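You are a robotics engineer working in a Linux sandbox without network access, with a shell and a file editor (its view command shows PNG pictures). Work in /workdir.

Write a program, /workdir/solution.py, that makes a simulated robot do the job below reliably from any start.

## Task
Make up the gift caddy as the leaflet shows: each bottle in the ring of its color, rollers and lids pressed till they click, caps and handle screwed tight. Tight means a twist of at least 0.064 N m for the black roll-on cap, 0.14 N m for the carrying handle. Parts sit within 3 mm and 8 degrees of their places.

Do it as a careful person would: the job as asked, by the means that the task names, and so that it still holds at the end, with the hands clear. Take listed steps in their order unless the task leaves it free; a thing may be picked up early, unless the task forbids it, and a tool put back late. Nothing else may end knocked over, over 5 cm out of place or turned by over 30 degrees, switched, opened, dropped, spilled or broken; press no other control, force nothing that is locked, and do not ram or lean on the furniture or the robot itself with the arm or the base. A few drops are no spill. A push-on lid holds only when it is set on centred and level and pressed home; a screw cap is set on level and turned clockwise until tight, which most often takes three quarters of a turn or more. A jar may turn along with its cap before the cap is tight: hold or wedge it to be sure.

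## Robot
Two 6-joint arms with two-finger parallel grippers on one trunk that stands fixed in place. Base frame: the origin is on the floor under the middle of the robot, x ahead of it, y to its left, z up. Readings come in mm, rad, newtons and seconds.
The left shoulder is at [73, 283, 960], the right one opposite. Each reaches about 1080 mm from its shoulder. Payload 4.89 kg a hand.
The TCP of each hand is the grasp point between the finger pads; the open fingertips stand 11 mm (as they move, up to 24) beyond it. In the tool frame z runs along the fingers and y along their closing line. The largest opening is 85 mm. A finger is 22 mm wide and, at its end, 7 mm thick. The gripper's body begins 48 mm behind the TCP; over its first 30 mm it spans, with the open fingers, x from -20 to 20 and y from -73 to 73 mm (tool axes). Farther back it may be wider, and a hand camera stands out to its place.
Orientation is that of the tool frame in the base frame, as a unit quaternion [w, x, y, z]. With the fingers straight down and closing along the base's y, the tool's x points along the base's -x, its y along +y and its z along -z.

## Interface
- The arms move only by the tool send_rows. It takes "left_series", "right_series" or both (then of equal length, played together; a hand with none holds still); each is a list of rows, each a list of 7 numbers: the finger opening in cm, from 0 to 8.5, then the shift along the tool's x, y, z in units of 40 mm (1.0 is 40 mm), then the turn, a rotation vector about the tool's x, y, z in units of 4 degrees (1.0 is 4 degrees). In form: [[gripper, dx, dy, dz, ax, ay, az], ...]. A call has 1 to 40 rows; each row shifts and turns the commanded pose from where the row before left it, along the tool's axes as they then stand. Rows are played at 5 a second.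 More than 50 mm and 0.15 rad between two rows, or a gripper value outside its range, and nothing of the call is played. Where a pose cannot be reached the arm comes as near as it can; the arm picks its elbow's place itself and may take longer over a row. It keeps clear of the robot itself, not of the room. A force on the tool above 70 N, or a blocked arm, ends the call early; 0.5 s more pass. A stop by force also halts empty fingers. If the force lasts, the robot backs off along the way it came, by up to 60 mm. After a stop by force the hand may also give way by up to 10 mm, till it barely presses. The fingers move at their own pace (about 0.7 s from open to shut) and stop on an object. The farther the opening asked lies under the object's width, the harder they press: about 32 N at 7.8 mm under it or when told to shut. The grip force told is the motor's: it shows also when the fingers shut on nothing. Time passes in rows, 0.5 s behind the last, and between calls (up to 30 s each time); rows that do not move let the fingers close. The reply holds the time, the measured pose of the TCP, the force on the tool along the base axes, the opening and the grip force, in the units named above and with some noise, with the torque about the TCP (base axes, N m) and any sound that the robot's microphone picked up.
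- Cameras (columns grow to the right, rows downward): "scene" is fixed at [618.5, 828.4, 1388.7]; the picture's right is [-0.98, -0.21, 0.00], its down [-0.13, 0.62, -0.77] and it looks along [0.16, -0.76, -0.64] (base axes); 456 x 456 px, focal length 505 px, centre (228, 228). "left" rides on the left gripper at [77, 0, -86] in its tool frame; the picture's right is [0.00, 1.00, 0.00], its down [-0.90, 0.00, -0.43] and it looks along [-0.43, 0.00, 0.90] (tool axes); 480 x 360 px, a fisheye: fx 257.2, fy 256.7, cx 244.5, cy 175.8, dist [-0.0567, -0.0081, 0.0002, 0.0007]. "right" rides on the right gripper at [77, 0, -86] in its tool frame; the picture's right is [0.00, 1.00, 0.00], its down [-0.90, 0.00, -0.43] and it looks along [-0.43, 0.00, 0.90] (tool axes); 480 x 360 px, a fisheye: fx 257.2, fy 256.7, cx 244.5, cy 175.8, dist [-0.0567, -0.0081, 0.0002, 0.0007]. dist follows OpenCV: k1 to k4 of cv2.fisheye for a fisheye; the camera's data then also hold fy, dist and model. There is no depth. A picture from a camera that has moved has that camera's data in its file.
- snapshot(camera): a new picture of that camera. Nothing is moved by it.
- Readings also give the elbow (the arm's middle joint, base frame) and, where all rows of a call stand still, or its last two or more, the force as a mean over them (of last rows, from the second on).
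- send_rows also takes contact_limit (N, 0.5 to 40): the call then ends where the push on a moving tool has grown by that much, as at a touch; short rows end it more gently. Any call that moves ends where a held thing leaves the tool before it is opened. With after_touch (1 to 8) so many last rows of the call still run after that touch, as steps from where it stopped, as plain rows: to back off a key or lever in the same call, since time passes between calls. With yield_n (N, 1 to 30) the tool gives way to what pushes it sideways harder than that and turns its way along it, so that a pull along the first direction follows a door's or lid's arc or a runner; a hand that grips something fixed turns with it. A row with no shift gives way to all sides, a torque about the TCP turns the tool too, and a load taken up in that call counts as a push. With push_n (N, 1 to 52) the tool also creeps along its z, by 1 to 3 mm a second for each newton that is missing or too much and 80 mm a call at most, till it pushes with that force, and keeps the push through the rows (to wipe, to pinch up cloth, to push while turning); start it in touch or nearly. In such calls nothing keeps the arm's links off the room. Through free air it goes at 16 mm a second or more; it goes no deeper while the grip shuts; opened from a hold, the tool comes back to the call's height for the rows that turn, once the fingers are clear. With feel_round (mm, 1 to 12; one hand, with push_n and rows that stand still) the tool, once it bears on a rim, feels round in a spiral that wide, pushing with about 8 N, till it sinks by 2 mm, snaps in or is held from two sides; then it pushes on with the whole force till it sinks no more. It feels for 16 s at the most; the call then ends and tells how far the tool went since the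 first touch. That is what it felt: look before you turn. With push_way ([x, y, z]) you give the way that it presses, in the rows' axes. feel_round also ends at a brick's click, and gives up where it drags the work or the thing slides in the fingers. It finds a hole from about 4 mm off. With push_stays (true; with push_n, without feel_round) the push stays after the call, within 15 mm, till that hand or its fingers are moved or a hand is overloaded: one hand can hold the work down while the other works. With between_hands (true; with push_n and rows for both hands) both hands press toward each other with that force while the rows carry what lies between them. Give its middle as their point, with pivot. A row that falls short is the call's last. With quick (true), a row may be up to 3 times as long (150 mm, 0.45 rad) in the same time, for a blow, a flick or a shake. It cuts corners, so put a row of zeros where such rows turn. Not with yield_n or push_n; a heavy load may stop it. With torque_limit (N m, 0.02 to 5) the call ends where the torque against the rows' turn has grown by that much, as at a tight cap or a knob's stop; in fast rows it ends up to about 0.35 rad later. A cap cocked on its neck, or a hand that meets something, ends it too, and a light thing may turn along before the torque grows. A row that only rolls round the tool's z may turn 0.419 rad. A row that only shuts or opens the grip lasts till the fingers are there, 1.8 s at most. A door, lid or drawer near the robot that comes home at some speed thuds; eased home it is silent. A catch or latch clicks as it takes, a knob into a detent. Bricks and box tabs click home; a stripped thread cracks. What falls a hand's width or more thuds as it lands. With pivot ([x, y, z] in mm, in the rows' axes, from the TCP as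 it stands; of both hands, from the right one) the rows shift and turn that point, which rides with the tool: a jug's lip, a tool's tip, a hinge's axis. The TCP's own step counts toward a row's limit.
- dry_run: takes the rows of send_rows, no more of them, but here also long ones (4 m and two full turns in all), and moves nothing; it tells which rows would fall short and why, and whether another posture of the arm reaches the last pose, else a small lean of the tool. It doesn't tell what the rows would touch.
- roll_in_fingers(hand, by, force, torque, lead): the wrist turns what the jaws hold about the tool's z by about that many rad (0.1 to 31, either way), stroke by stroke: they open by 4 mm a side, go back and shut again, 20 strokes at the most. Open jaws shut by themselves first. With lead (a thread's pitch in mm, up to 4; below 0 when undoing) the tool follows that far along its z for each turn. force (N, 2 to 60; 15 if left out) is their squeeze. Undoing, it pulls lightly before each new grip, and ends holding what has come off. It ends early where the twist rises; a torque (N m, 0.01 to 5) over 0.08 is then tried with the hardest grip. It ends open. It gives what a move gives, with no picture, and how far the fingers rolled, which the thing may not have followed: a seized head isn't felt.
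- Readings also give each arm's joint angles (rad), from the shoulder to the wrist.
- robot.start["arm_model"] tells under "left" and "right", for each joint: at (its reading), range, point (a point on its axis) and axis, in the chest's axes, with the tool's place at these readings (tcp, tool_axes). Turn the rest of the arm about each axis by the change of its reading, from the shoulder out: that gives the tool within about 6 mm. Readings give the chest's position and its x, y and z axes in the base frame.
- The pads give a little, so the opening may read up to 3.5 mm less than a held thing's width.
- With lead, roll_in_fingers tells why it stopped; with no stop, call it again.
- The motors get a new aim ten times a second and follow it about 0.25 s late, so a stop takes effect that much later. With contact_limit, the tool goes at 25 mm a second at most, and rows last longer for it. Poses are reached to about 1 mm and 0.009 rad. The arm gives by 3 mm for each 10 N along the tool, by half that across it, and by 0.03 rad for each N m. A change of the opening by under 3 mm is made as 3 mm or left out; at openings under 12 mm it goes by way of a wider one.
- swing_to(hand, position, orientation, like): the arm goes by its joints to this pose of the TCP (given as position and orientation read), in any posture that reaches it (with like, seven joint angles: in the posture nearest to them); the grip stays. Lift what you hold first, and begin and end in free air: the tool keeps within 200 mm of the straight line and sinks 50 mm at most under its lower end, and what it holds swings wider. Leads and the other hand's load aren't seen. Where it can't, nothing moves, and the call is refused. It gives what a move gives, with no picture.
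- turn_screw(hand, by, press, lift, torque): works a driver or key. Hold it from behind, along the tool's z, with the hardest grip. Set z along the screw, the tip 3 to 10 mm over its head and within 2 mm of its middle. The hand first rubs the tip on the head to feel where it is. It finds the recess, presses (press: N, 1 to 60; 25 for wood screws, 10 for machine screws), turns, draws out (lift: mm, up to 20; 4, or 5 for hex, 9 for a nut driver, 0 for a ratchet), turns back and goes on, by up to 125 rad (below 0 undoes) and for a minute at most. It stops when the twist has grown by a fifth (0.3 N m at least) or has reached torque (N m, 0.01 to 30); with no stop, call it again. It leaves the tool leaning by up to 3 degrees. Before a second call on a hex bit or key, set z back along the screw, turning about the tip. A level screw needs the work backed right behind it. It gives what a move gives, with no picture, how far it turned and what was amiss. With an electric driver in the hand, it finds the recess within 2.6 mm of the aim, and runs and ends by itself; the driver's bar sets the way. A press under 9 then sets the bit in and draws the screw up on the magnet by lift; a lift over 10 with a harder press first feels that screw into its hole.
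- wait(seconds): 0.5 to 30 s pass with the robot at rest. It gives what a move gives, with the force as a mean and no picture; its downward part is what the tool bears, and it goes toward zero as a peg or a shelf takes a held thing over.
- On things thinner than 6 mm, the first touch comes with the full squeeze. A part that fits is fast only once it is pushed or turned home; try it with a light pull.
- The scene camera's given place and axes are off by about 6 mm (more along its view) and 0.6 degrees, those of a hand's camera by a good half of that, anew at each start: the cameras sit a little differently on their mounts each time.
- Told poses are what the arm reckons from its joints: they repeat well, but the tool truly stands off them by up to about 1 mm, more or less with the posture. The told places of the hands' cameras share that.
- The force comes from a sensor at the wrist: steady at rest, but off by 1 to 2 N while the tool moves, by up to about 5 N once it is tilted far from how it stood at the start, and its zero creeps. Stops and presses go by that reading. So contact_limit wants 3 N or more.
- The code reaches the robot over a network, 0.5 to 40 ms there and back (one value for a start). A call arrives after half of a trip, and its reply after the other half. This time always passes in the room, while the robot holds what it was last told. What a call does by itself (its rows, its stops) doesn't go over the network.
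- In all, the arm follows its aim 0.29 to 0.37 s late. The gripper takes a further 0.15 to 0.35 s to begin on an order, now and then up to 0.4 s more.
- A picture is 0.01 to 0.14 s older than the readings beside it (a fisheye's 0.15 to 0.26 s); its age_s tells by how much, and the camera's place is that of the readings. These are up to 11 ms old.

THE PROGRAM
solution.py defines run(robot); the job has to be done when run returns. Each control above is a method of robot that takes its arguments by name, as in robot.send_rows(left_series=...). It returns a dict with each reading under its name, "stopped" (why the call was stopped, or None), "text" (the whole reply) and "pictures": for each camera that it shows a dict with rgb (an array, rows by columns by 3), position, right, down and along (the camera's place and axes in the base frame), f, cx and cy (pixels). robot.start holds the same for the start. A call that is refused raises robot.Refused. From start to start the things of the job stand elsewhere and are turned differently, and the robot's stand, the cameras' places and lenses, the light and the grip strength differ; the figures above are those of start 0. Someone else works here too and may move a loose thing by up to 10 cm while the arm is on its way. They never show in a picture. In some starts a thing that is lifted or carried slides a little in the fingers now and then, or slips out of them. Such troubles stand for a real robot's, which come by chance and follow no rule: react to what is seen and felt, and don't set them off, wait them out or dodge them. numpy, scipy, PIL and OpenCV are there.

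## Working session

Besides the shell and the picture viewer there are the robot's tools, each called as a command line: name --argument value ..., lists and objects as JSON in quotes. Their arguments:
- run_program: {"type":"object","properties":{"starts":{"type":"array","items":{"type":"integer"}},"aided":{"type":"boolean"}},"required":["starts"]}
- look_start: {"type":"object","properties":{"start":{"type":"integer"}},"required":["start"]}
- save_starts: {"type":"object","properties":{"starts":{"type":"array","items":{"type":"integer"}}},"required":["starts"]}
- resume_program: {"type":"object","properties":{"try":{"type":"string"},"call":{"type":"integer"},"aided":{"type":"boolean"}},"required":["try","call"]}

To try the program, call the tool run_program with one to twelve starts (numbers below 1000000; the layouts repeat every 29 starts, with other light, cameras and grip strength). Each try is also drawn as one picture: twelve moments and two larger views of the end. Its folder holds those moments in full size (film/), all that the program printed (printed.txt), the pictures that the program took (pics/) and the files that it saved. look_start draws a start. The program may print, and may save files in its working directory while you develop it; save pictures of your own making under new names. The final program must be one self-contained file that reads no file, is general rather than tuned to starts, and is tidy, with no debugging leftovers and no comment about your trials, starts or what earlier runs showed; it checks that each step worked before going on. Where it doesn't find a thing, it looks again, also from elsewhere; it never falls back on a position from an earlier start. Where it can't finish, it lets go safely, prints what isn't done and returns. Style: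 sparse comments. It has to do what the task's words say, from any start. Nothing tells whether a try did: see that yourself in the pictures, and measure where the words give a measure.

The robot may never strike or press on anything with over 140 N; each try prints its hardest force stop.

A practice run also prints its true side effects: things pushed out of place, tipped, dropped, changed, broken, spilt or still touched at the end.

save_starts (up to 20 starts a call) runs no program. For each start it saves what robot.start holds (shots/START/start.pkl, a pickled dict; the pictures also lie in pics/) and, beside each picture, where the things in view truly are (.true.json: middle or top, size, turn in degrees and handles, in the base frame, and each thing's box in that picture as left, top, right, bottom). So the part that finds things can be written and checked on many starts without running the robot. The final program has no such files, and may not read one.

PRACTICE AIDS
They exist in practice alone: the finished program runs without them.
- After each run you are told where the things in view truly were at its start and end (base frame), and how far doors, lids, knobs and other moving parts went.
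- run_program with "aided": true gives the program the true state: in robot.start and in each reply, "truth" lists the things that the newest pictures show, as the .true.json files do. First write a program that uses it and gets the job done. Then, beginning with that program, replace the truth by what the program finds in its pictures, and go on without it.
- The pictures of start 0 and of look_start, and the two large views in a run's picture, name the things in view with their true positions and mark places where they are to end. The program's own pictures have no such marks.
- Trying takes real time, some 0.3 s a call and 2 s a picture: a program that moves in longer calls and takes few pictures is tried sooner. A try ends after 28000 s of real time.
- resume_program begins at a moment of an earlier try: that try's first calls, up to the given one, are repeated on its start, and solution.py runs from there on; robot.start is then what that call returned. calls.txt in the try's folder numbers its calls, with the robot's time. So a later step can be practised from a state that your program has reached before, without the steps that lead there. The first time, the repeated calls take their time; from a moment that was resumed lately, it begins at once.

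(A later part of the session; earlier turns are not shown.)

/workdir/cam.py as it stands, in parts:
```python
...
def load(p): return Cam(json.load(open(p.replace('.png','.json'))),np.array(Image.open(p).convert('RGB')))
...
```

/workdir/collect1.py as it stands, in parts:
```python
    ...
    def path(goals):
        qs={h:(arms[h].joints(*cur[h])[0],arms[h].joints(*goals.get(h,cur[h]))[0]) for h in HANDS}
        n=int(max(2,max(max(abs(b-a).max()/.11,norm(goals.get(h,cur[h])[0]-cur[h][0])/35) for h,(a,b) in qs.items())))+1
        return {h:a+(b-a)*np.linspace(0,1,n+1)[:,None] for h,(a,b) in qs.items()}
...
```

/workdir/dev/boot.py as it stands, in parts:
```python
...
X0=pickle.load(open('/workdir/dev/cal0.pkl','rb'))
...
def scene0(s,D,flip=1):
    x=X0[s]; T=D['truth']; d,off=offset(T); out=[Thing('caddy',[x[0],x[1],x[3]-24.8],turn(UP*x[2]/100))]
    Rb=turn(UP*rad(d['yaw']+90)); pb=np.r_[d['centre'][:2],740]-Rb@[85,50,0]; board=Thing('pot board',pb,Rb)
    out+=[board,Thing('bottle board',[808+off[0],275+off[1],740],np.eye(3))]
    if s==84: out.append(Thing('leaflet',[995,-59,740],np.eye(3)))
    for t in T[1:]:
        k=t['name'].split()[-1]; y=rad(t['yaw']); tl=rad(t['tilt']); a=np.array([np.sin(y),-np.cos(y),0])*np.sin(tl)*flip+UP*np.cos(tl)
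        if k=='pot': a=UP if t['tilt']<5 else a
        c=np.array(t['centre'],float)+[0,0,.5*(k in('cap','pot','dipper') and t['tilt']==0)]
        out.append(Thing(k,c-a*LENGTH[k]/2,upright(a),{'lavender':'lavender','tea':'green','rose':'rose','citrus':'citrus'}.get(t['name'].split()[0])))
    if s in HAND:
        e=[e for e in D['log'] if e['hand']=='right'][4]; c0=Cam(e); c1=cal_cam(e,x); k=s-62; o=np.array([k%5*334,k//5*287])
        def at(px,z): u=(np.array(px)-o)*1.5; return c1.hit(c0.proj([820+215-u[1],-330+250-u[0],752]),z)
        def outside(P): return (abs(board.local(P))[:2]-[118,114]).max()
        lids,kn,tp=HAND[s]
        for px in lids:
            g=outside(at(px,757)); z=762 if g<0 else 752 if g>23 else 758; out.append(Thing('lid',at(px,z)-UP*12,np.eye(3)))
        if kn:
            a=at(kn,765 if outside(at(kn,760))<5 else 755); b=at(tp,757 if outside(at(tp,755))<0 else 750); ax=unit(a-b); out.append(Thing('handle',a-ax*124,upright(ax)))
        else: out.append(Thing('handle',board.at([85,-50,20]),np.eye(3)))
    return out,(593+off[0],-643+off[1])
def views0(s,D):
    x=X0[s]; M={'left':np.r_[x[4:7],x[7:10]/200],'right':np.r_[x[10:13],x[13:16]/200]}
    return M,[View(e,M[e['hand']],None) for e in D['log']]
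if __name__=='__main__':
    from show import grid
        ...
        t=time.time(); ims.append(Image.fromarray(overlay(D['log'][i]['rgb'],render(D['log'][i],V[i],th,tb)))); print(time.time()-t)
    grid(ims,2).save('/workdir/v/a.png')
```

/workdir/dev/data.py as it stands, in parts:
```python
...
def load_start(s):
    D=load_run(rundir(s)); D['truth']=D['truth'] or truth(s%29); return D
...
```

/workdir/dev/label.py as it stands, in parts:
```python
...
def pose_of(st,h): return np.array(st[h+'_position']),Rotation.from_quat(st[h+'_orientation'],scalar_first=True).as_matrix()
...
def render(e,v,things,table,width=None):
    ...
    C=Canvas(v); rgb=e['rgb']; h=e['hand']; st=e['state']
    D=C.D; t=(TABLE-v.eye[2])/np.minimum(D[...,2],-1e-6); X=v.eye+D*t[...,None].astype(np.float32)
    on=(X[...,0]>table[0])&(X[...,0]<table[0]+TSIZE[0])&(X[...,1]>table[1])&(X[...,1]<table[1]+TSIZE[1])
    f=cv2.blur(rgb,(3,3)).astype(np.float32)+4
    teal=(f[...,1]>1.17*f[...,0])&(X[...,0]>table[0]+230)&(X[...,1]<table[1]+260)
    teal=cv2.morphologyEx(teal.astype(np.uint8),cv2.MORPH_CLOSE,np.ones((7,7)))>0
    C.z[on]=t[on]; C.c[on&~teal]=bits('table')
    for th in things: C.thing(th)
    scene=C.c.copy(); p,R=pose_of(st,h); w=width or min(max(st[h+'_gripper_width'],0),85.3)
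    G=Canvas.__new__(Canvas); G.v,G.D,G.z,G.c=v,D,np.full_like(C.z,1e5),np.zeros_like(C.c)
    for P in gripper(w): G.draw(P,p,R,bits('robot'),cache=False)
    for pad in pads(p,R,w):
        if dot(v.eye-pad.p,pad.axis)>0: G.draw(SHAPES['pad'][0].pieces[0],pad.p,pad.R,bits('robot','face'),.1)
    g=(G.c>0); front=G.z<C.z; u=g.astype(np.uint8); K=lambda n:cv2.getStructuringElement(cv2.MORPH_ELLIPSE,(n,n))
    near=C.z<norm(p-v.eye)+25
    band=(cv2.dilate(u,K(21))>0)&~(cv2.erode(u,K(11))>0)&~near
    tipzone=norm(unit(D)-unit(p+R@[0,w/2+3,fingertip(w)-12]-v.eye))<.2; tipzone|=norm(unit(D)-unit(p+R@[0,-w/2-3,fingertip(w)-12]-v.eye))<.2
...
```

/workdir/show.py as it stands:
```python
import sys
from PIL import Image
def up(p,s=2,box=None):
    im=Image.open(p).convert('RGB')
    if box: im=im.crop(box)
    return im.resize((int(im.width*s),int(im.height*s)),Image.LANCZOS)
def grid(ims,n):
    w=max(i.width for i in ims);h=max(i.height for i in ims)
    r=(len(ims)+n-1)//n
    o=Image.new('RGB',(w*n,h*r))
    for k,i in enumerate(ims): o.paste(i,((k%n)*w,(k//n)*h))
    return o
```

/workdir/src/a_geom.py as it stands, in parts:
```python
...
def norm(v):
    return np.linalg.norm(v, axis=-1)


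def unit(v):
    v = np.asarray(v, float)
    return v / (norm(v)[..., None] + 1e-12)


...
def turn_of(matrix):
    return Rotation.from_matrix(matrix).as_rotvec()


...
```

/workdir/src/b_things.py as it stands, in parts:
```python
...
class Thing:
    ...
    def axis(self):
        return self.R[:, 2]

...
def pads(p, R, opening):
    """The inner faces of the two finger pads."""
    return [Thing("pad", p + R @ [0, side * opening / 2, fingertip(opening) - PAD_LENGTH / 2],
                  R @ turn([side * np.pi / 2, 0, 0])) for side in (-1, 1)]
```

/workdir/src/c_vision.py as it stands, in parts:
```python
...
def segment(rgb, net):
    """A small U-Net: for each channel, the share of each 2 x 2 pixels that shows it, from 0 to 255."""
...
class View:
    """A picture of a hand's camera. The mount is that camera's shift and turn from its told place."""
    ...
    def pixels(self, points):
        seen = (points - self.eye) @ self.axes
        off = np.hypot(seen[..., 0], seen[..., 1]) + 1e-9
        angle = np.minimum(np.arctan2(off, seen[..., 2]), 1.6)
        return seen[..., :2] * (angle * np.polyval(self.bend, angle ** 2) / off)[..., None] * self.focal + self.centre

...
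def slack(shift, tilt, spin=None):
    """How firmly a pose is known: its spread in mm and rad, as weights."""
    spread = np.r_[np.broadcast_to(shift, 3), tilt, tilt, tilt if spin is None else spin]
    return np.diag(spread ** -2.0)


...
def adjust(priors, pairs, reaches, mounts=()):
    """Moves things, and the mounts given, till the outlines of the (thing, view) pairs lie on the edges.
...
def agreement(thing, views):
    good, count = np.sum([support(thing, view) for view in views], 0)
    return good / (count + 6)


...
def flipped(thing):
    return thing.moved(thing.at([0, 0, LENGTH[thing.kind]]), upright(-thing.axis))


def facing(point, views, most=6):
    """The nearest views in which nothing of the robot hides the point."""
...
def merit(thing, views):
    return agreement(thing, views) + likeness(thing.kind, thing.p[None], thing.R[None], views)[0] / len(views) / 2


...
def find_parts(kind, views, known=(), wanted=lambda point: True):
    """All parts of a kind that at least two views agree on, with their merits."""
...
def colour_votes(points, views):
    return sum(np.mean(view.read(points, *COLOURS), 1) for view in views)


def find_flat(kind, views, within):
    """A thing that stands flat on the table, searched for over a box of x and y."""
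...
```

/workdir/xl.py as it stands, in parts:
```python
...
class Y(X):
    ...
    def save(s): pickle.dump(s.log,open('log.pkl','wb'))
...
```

```bash
cd /workdir/dev && cat > fitall.py <<'E'
from boot import *
import time
COUNT=dict(bottle=4,roller=4,cap=4,pot=3,lid=3,dipper=1,handle=1)
def calibrate(caddy,V,E,M,use_pads=True,reaches=(10,7,5,3,2,2)):
    pairs=[(caddy,v) for v in V if norm(v.eye-caddy.p)<400]; pri={caddy:ON_TABLE}
    for h in HANDS if use_pads else ():
        for v,e in [(v,e) for v,e in zip(V,E) if e['hand']==h and e['state'][h+'_gripper_width']>84][:2]:
            for pad in pads(*pose_of(e['state'],h),85.2): pri[pad]=FIXED; pairs.append((pad,v))
    adjust(pri,pairs,reaches,list(M.values()))
def fit_start(s,net):
    D=load_start(s); E=D['log']; M={h:np.zeros(6) for h in HANDS}; V=[View(e,M[e['hand']],segment(e['rgb'],net)) for e in E]
    t0=time.time(); caddy=find_flat('caddy',facing([790,0,765],V,6),((620,1000),(-250,250))); calibrate(caddy,V,E,M)
    _,tb=scene0(s,D); out=[caddy]
    for k,y in(('bottle board',275),('pot board',-275)):
        vs=facing([810,y,750],V,6); out.append(fit(find_flat(k,vs,((650,1000),(y-200,y+200))),facing([810,y,750],V,12),ON_TABLE))
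    lf=[fit(Thing('leaflet',[tb[0]+405,tb[1]+643+dy,740],np.eye(3)),V,slack((50,50,.01),1e-4,.3),(30,25,20,14,10,6,4)) for dy in(-60,0,60)]
    out.append(max(lf,key=lambda t:agreement(t,V))); t1=time.time(); merits={}
    for k in PARTS:
        f=find_parts(k,V); best=sorted(f,key=f.get,reverse=True); merits[k]=[round(f[t],2) for t in best]
        for t in best[:COUNT[k]]:
            vs=facing(t.middle,V,12); t=max((fit(u,vs) for u in(t,flipped(t))),key=lambda u:merit(u,vs)); out.append(t)
            if k=='bottle': t.colour=COLOURS[colour_votes(t.at(SHAPES[k][1].inner),vs).argmax()]
    return D,M,V,out,tb,merits,(t1-t0,time.time()-t1)
def compare(D,out):
    txt=[]
    for t in D['truth']:
        k=t['name'].split()[-1].replace('block','caddy'); c=[o for o in out if o.kind==k]
        if not c: txt.append(f'no {k}'); continue
        o=min(c,key=lambda o:norm(o.middle-t['centre'])); e=o.middle-t['centre']+[0,0,12*(k=='caddy')]; tl=np.degrees(np.arccos(o.axis[2]))
        if norm(e)>2.2 or abs(tl-t['tilt'])>7: txt.append(f"{k} {t['centre']} e{np.round(e,1)} tilt {tl:.0f}/{t['tilt']}")
        if k=='bottle' and o.colour!={'tea':'green'}.get(t['name'].split()[0],t['name'].split()[0]): txt.append('colour '+t['name'])
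    return txt
def dump(out): return [(t.kind,t.p,t.R,t.colour) for t in out]
if __name__=='__main__':
    net=pickle.load(open(sys.argv[1],'rb')); os.makedirs('fits',exist_ok=True)
    for s in map(int,sys.argv[2:]):
        D,M,V,out,tb,merits,tm=fit_start(s,net); x=X0[s]
        print(s,'t%.0f/%.0f'%tm,'dM',np.round(np.r_[M['left'][:3]-x[4:7],M['right'][:3]-x[10:13]],1),'leaf',np.round(out[3].p[:2]-tb),round(np.degrees(turn_of(out[3].R)[2])),
          {k:(min(m[:COUNT[k]],default=0).__float__(),[float(v) for v in m[COUNT[k]:]] or len(m)-COUNT[k]) for k,m in merits.items() if len(m)!=COUNT[k] or min(m)<.9},compare(D,out),flush=True)
        pickle.dump(dict(M=M,things=dump(out),table=tb),open(f'fits/{s}.pkl','wb'))
E
sleep 420; cat t1.log; export OPENBLAS_NUM_THREADS=1; python fitall.py net1.pkl 84 75
```

```text
696 pictures
1 0.00 149 616 391 61 51 221 493 253 9 286 69 119 96 19 28 81 23 119 64
1018 0.10 169 217 303 117 118 492 366 143 22 228 77 425 94 79 57 156 84 168 167
1781 0.20 162 212 302 109 113 443 354 132 22 218 72 382 86 73 55 141 80 157 161
2817 0.30 151 197 271 103 110 413 344 130 20 210 69 353 84 71 54 138 84 150 157
3885 0.40 143 199 263 102 104 386 318 127 20 202 67 387 82 69 52 136 75 149 150
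4932 0.50 137 188 254 91 95 351 292 121 18 192 61 308 76 62 49 127 72 135 131
5808 0.60 124 185 228 87 94 315 294 110 16 186 60 273 72 61 47 112 69 116 118
6832 0.70 122 177 213 79 86 291 270 108 14 176 55 256 67 55 44 105 61 108 103
7898 0.80 114 171 196 75 82 280 254 99 13 171 53 210 62 50 43 95 59 101 101
84 t4/8 dM [ 0.9  1.2  0.4 -0.9 -0.2  0.4] leaf [399. 584.] 0 {'bottle': (0.85, 0), 'roller': (0.58, 0), 'cap': (0.87, -1), 'dipper': (0.63, 0), 'handle': (0.69, 0)} ['bottle [915.0, 255.0, 787.0] e[-0.9 -2.4 -2.4] tilt 173/0', 'bottle [852.0, 370.0, 787.0] e[-1.6 -2.3 -0.4] tilt 1/0', 'bottle [968.0, 292.0, 777.0] e[-0.5 -1.  -2.1] tilt 2/0', 'dipper [903.0, -228.0, 794.0] e[1.  2.4 0.7] tilt 5/0', 'roller [775.0, 403.0, 748.0] e[-3.7 -2.4  0.2] tilt 65/90', 'roller [844.0, 263.0, 758.0] e[-0.4  2.5  0.5] tilt 65/90', 'cap [716.0, 408.0, 755.0] e[-0.7 -0.2  0.7] tilt 8/0', 'roller [835.0, 329.0, 758.0] e[-1.9 -1.1  1.7] tilt 12/90', 'roller [733.0, 191.0, 765.0] e[-1.2  2.4 -0.6] tilt 55/0']
75 t4/7 dM [ 0.4 -0.9  0.  -0.3  0.6  0.5] leaf [416. 611.] -2 {'roller': (0.71, 0), 'cap': (0.9, -1), 'dipper': (0.83, 0), 'handle': (0.59, 0)} ['bottle [813.0, 431.0, 777.0] e[-1.1 -4.2 -1. ] tilt 176/0', 'roller [772.0, 298.0, 758.0] e[-1.3 -0.7  2. ] tilt 59/90', 'cap [699.0, 264.0, 765.0] e[ 1.7 -1.8  1.6] tilt 2/0', 'roller [892.0, 415.0, 748.0] e[-3.1 -0.6  0.6] tilt 109/90', 'cap [769.0, 374.0, 765.0] e[ 0.1 -2.9  1.3] tilt 3/0', 'roller [772.0, 264.0, 758.0] e[ 0.1 -1.4  1.5] tilt 102/90']
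```

```bash
cd /workdir/dev && cat > /tmp/a.py <<'E'
import sys; sys.path.insert(0,'/workdir/dev')
from boot import *
from show import grid
ims=[];keys=[]
for s in range(58,86):
    if s==62: continue
    D=load_start(s); M,V=views0(s,D); th,tb=scene0(s,D)
    for j,t in enumerate(D['truth']):
        k=t['name'].split()[-1]
        if k=='roller' and t['tilt']==90:
            y=rad(t['yaw']); a=np.array([np.sin(y),-np.cos(y),0]); c=np.array(t['centre'],float); best=[]
            for e,v in zip(D['log'],V):
                uv=v.pixels(c); d=c-v.eye
                if 15<uv[1]<195 and 50<uv[0]<430 : best.append((norm(d)*(1+1.2*abs(dot(unit(d),a))),id(v),e,v))
            if not best: continue
            _,_,e,v=min(best); w=unit(np.cross(a,c-v.eye)); X,Y=np.meshgrid(np.arange(-18,18,.33),np.arange(-14,14,.33))
            uv=v.pixels(c+X[...,None]*a+Y[...,None]*w).astype(np.float32); im=cv2.remap(e['rgb'],uv,None,cv2.INTER_CUBIC).astype(float)
            lo,hi=np.percentile(im,3),im.max(); im=(np.clip((im-lo)/(hi-lo),0,1)**1.3*255).astype(np.uint8)
            cv2.putText(im,str(len(keys)),(1,11),0,.42,(255,0,0),1); ims.append(Image.fromarray(im)); keys.append((s,j))
pickle.dump(keys,open('/workdir/dev/rollerkeys.pkl','wb')); grid(ims,12).save('/workdir/v/a.png'); print(len(keys))
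E
python /tmp/a.py; tail -1 t1.log
```

```text
98
7898 0.80 114 171 196 75 82 280 254 99 13 171 53 210 62 50 43 95 59 101 101
```

View /workdir/v/a.png

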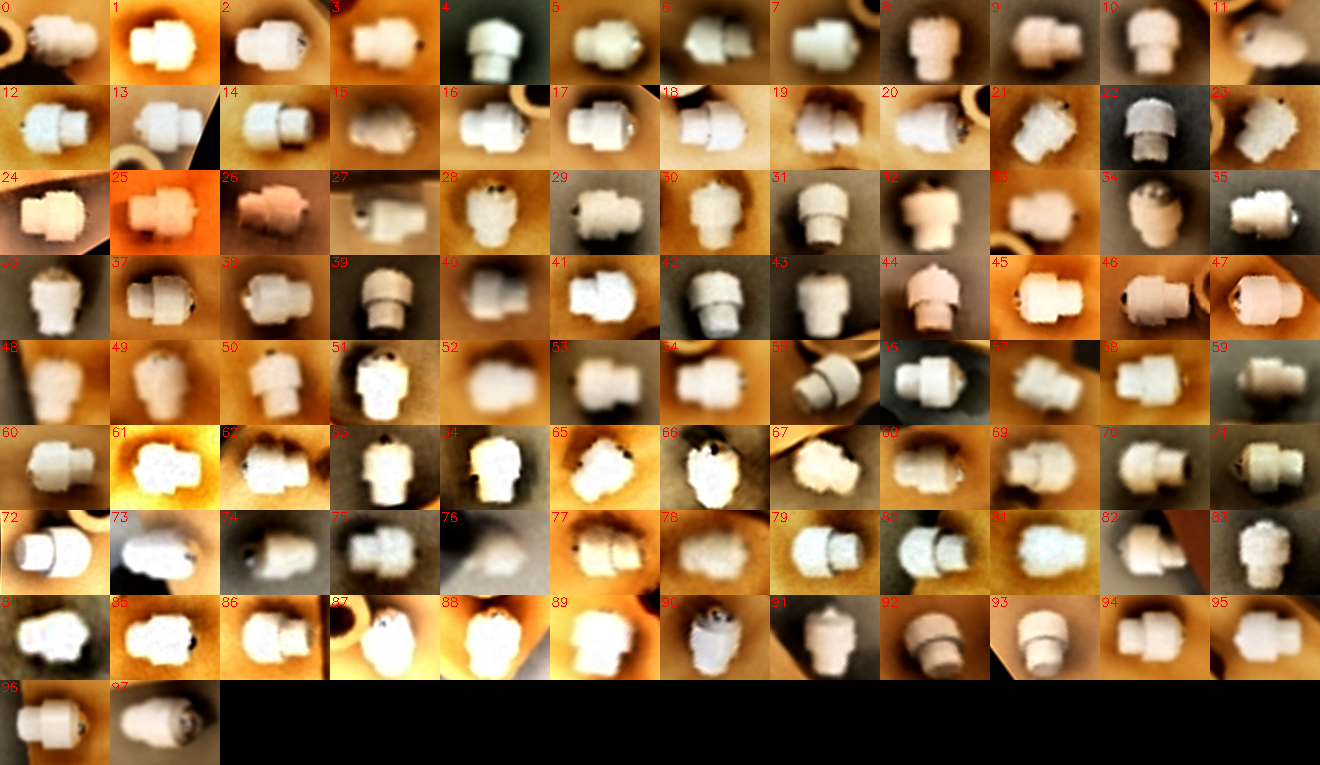

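```bash
cd /workdir; ls; ls dev src; cat src/a_geom.py src/b_things.py
```

```text
__pycache__
cal006.pkl
cal1.py
cam.py
collect1.py
dev
ds
pics
prof.py
runs
shots
show.py
solution.py
src
start0
v
xl.py
dev:
boot.py
cal0.pkl
cal0.py
data.py
fitall.py
fits
label.py
lib.py
mk0.py
net0.pkl
net1.pkl
rollerkeys.pkl
t1.log
train.py

src:
__pycache__
a_geom.py
b_things.py
c_vision.py
"""Makes up the gift caddy: bottles, rollers, caps, pots, lids, dipper, handle.

Lengths are in mm, angles in rad. Every part is a solid of revolution, and its pose is
its foot (the middle of its lower end) and its axis.
"""
import base64
import itertools
import lzma
from collections import namedtuple
from functools import lru_cache

import cv2
import numpy as np
from scipy.optimize import least_squares, linear_sum_assignment
from scipy.spatial.distance import cdist
from scipy.spatial.transform import Rotation

UP = np.array([0.0, 0.0, 1.0])
HANDS = ("left", "right")
SIDE = {"left": 1, "right": -1}
OTHER = {"left": "right", "right": "left"}
rad = np.radians


class Trouble(Exception):
    """A step did not work; the job looks again and goes on."""


def norm(v):
    return np.linalg.norm(v, axis=-1)


def unit(v):
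    v = np.asarray(v, float)
    return v / (norm(v)[..., None] + 1e-12)


def dot(a, b):
    return (a * b).sum(-1)


def turn(vector):
    return Rotation.from_rotvec(vector).as_matrix()


def turn_of(matrix):
    return Rotation.from_matrix(matrix).as_rotvec()


def heading(yaw):
    return np.stack([np.cos(yaw), np.sin(yaw), np.zeros_like(yaw)], -1)


def across(axis):
    """Two unit vectors square to the axis; the first is level."""
    first = unit(np.cross(UP, axis)) if abs(axis[2]) < 0.999 else unit(np.cross(axis, [1.0, 0, 0]))
    return first, np.cross(axis, first)


def downward(yaw=0.0, pitch=0.0):
    """Fingers down, then pitched forward, then turned about the vertical."""
    return turn(UP * yaw) @ turn([0, -pitch, 0]) @ np.diag([-1.0, 1, -1])


# ---------------------------------------------------------------- the robot's body

UPPER_ARM, FOREARM, WRIST_LINK, WRIST_OFFSET, TOOL_LENGTH = 425.0, 392.0, 100.0, 134.0, 242.0
JOINT_LOW = np.array([-2.9, -1.6, 0.16, -1.05, 0.2, -2.98])
JOINT_HIGH = np.array([2.9, 1.88, 2.75, 4.65, 2.9, 2.98])
CAMERA_AT = np.array([77.0, 0.0, -86.0])
CAMERA_LEAN = rad(25.6)
PAD_LENGTH, PAD_HALF_WIDTH = 37.5, 11.0


def fingertip(opening):
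    """How far the fingertips stand beyond the TCP."""
    return np.sqrt(57.5 ** 2 - (opening / 2 - 5.7) ** 2) - 32.8


@lru_cache(256)
def hand_balls(opening):
    """Balls (x, y, z, radius) in the tool frame that cover the hand."""
    half, tip = opening / 2, fingertip(opening)
    finger = [(x, half + y, tip - t, 1.0) for x in (-10, 0, 10) for y in (1, 6) for t in (1, 7, 15, 25, 36)]
    finger += [(x * w, half + y, tip - t, r) for x in (-1, 1)
               for w, y, t, r in ((4, 9.5, 9, 4), (4, 11, 18, 6), (4, 14, 28, 8), (8, 11, 44, 9), (5, 22, 40, 7))]
    swing = 0.58 - np.arcsin((half - 5.7) / 57.5)
    knuckle = np.array([30.6 + 32.5 * np.cos(swing), -83.3 + 32.5 * np.sin(swing)])
    for f in (0, 0.33, 0.67, 1):
        y, z = knuckle * f + np.array([half + 25, tip - 50]) * (1 - f)
        finger += [(x, y, z, 9.5) for x in (-6, 6)]
    finger += [(x, half / 2 + 10, tip / 2 - 60, 9) for x in (-11, 11)]
    finger += [(0, 10, -62, 17), (0, 26, -80, 19), (0, 44, -82, 10)]
    finger += [(-47, 7, z, 15) for z in (-92, -108)]
    body = [(0, 0, z, 41) for z in (-118, -140, -165, -190, -215)] + [(0, 0, -242, 44), (0, 0, -260, 44)]
    body += [(80, 0, -99, 19), (55, 0, -113, 10)]
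    finger = np.array(finger)
    return np.vstack([finger, finger * [1, -1, 1, 1], body])


def carry(balls, p, R):
    """Balls given in the tool frame, at one or many poses."""
    centres = np.asarray(p)[..., None, :] + balls[:, :3] @ np.swapaxes(R, -1, -2)
    return np.concatenate([centres, np.broadcast_to(balls[:, 3:], centres.shape[:-1] + (1,))], -1)


def gap(balls, others):
    return (cdist(balls[:, :3], others[:, :3]) - balls[:, 3:] - others[:, 3]).min()


class Arm:
    def __init__(self, start, hand):
        self.side = SIDE[hand]
        self.base = np.add(start["arm_model"][hand]["point"][0], np.round(start["chest position"]))

    def joints(self, p, R):
        """Joint angles for tool poses, and how far inside the joints' ranges they lie."""
        s, z = self.side, R[..., 2]
        wrist = p - TOOL_LENGTH * z - self.base
        out = np.sqrt(np.maximum(norm(wrist[..., :2]) ** 2 - WRIST_OFFSET ** 2, 1))
        pan = np.arctan2(wrist[..., 1], wrist[..., 0]) + s * np.arctan2(WRIST_OFFSET, out)
        ahead, aside = heading(pan), heading(pan + np.pi / 2)
        link = unit(np.cross(z, aside))
        dip = np.arctan2(-link[..., 2], dot(link, ahead))
        a, b = out - WRIST_LINK * np.cos(dip), wrist[..., 2] + WRIST_LINK * np.sin(dip)
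        bend = (a * a + b * b - UPPER_ARM ** 2 - FOREARM ** 2) / (2 * UPPER_ARM * FOREARM)
        elbow = np.arccos(np.clip(bend, -1, 1))
        lift = np.arctan2(a, b) - np.arctan2(FOREARM * np.sin(elbow), UPPER_ARM + FOREARM * np.cos(elbow))
        q = np.stack([-s * pan, lift, elbow, (lift + elbow - dip + 1.3) % (2 * np.pi) - 1.3,
                      np.arccos(np.clip(-s * dot(z, aside), -1, 1)),
                      s * np.arctan2(dot(np.cross(link, R[..., 0]), z), -dot(link, R[..., 0]))], -1)
        return q, np.minimum(q - JOINT_LOW, JOINT_HIGH - q).min(-1)

    def _chain(self, q):
        ahead, aside = heading(-self.side * q[..., 0]), heading(np.pi / 2 - self.side * q[..., 0])

        def along(angle):
            return np.sin(angle)[..., None] * ahead + np.cos(angle)[..., None] * UP

        elbow = self.base + UPPER_ARM * along(q[..., 1])
        end = elbow + FOREARM * along(q[..., 1] + q[..., 2])
        return elbow, end, along(q[..., 1] + q[..., 2] - q[..., 3] + np.pi / 2), -self.side * aside

    def pose(self, q):
        _, end, link, inward = self._chain(q)
        z = np.sin(q[..., 4:5]) * self.side * np.cross(link, inward) + np.cos(q[..., 4:5]) * inward
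        x = self.side * np.sin(q[..., 5:]) * np.cross(z, link) - np.cos(q[..., 5:]) * link
        p = end + WRIST_OFFSET * inward + WRIST_LINK * link + TOOL_LENGTH * z
        return p, np.stack([x, np.cross(z, x), z], -1)

    def balls(self, q):
        elbow, end, link, inward = self._chain(q)
        balls = [(end + inward * WRIST_OFFSET + link * t, 44) for t in (-15, 15, 50)]
        balls += [(end + inward * t, 44) for t in (-20, 20, 60, 95)]
        balls += [(end + (elbow - end) * t + inward * 7, 46) for t in np.arange(0.1, 0.95, 0.1)]
        balls += [(elbow + inward * t, 62) for t in (0, 70, 140)]
        return np.stack([np.concatenate([c, np.full(c.shape[:-1] + (1,), r)], -1) for c, r in balls], -2)


# ---------------------------------------------------------------- the things

TABLE = 740.0
COLOURS = ("lavender", "green", "rose", "citrus")
PARTS = ("bottle", "roller", "cap", "pot", "lid", "dipper", "handle")
CHANNELS = PARTS + ("robot", "caddy", "stand", "board", "leaflet", "table", "face", "hollow") + COLOURS

# The convex sections of each part, as (height, radius) pairs.
PROFILES = {
    "bottle": [[(0, 13), (57, 13), (62, 8)], [(62, 8), (74, 8)]],
    "roller": [[(0, 5.8), (8, 5.8)], [(8, 8), (17.5, 8), (21, 3.6), (22, 1.5)]],
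    "cap": [[(0, 12.8), (31, 12.8)]],
    "pot": [[(0, 22), (35, 22)]],
    "lid": [[(0, 24), (12, 24)]],
    "dipper": [[(0, 4.6), (61, 4.6)], [(61, 8), (66, 11), (84, 11), (89, 8)]],
    "handle": [[(0, 3.7), (10, 3.7)], [(10, 8.5), (15, 8.5)], [(15, 6), (112, 6)],
               [(110, 8), (116, 15), (132, 15), (138, 9)]],
}
LENGTH = {kind: sections[-1][-1][0] for kind, sections in PROFILES.items()}
RADIUS = {kind: max(r for section in sections for _, r in section) for kind, sections in PROFILES.items()}

CADDY_SIZE, BOARD_SIZE = (115, 78, 24.8), (120, 114, 10)
RINGS = [(x, 46) for x in (-84, -28, 28, 84)]
WELLS = [(x, -46) for x in (-72, 0, 72)]
DIPPER_HOLE, INSERT = (92, -3), (0, 0)
HOLES = [(at, 13.55) for at in RINGS] + [(at, 22.5) for at in WELLS] + [(DIPPER_HOLE, 5), (INSERT, 4)]
# The stands on the two boards: place, radius and height.
STANDS = {
    "bottle board": [((x, y), r, h) for x, r, h in ((-75, 11, 12), (78, 17.5, 6)) for y in (-84, -28, 28, 84)],
    "pot board": [((85, 50), 12.5, 28), ((85, -50), 13, 20)],
}
LEAFLET = [(0, 0), (141, 266), (190, 0)]
LEAFLET_HALF_WIDTH = 210

# What the net marks in one channel: a union of convex pieces. A flat one shows from the side it faces.
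Patch = namedtuple("Patch", "channel pieces facing inner")


def patch(channel, pieces, facing=0):
    pieces = [np.array(piece, float) for piece in pieces]
    mixes = [np.random.default_rng(0).dirichlet(np.full(len(piece), 2.0 / len(piece)), 12) for piece in pieces]
    return Patch(channel, pieces, facing, np.vstack([mix @ piece for mix, piece in zip(mixes, pieces)]))


def lathe(section, at=(0, 0)):
    spokes = heading(np.arange(24) * np.pi / 12) * 1.005
    return np.vstack([spokes * radius + [*at, height] for height, radius in section])


def block(x, y, *heights):
    return list(itertools.product((-x, x), (-y, y), heights))


def disc(channel, height, radius, facing=1):
    return patch(channel, [lathe([(height, radius)])], facing)


SHAPES = {kind: [patch(kind, map(lathe, sections))] for kind, sections in PROFILES.items()}
SHAPES["bottle"] += [patch("colour", [lathe([(19.5, 13), (53, 13)])]), disc("face", 74, 8)]
SHAPES["roller"] += [patch("face", [lathe([(18.5, 5), (21, 3.6), (22, 1.5)])], 1), disc("hollow", 0, 5.8, -1)]
SHAPES["cap"] += [disc("face", 31, 12.8), disc("hollow", 0, 10, -1)]
SHAPES["pot"] += [disc("hollow", 35, 20)]
SHAPES["lid"] += [disc("face", 12, 24), disc("hollow", 0, 22, -1)]
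SHAPES["caddy"] = [
    patch("caddy", [block(*CADDY_SIZE, 0)]), patch("face", [block(*CADDY_SIZE)], 1),
    patch("colour", [lathe([(CADDY_SIZE[2], 19.5)], at) for at in RINGS], 1),
    patch("hollow", [lathe([(CADDY_SIZE[2], radius)], at) for at, radius in HOLES], 1)]
SHAPES.update({name: [
    patch("board", [block(*BOARD_SIZE, 0)]),
    patch("stand", [lathe([(BOARD_SIZE[2], r), (BOARD_SIZE[2] + h, r)], at) for at, r, h in stands])]
    for name, stands in STANDS.items()})
SHAPES["leaflet"] = [patch("leaflet", [[(x, y * LEAFLET_HALF_WIDTH, z) for x, z in LEAFLET for y in (-1, 1)]])]
SHAPES["pad"] = [patch("face", [block(PAD_HALF_WIDTH, PAD_LENGTH / 2, 0)], 1)]


def upright(axis):
    return np.column_stack([*across(axis), axis])


class Thing:
    def __init__(self, kind, p, R, colour=None, hidden_below=0.0):
        self.kind, self.p, self.R = kind, np.array(p, float), R
        self.colour, self.hidden_below = colour, hidden_below

    def moved(self, p, R):
        return Thing(self.kind, p, R, self.colour)

    def at(self, local):
        return self.p + np.asarray(local, float) @ self.R.T

    def local(self, points):
        return (points - self.p) @ self.R

    @property
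    def axis(self):
        return self.R[:, 2]

    @property
    def middle(self):
        return self.p + self.axis * LENGTH.get(self.kind, 0) / 2


def pads(p, R, opening):
    """The inner faces of the two finger pads."""
    return [Thing("pad", p + R @ [0, side * opening / 2, fingertip(opening) - PAD_LENGTH / 2],
                  R @ turn([side * np.pi / 2, 0, 0])) for side in (-1, 1)]
```

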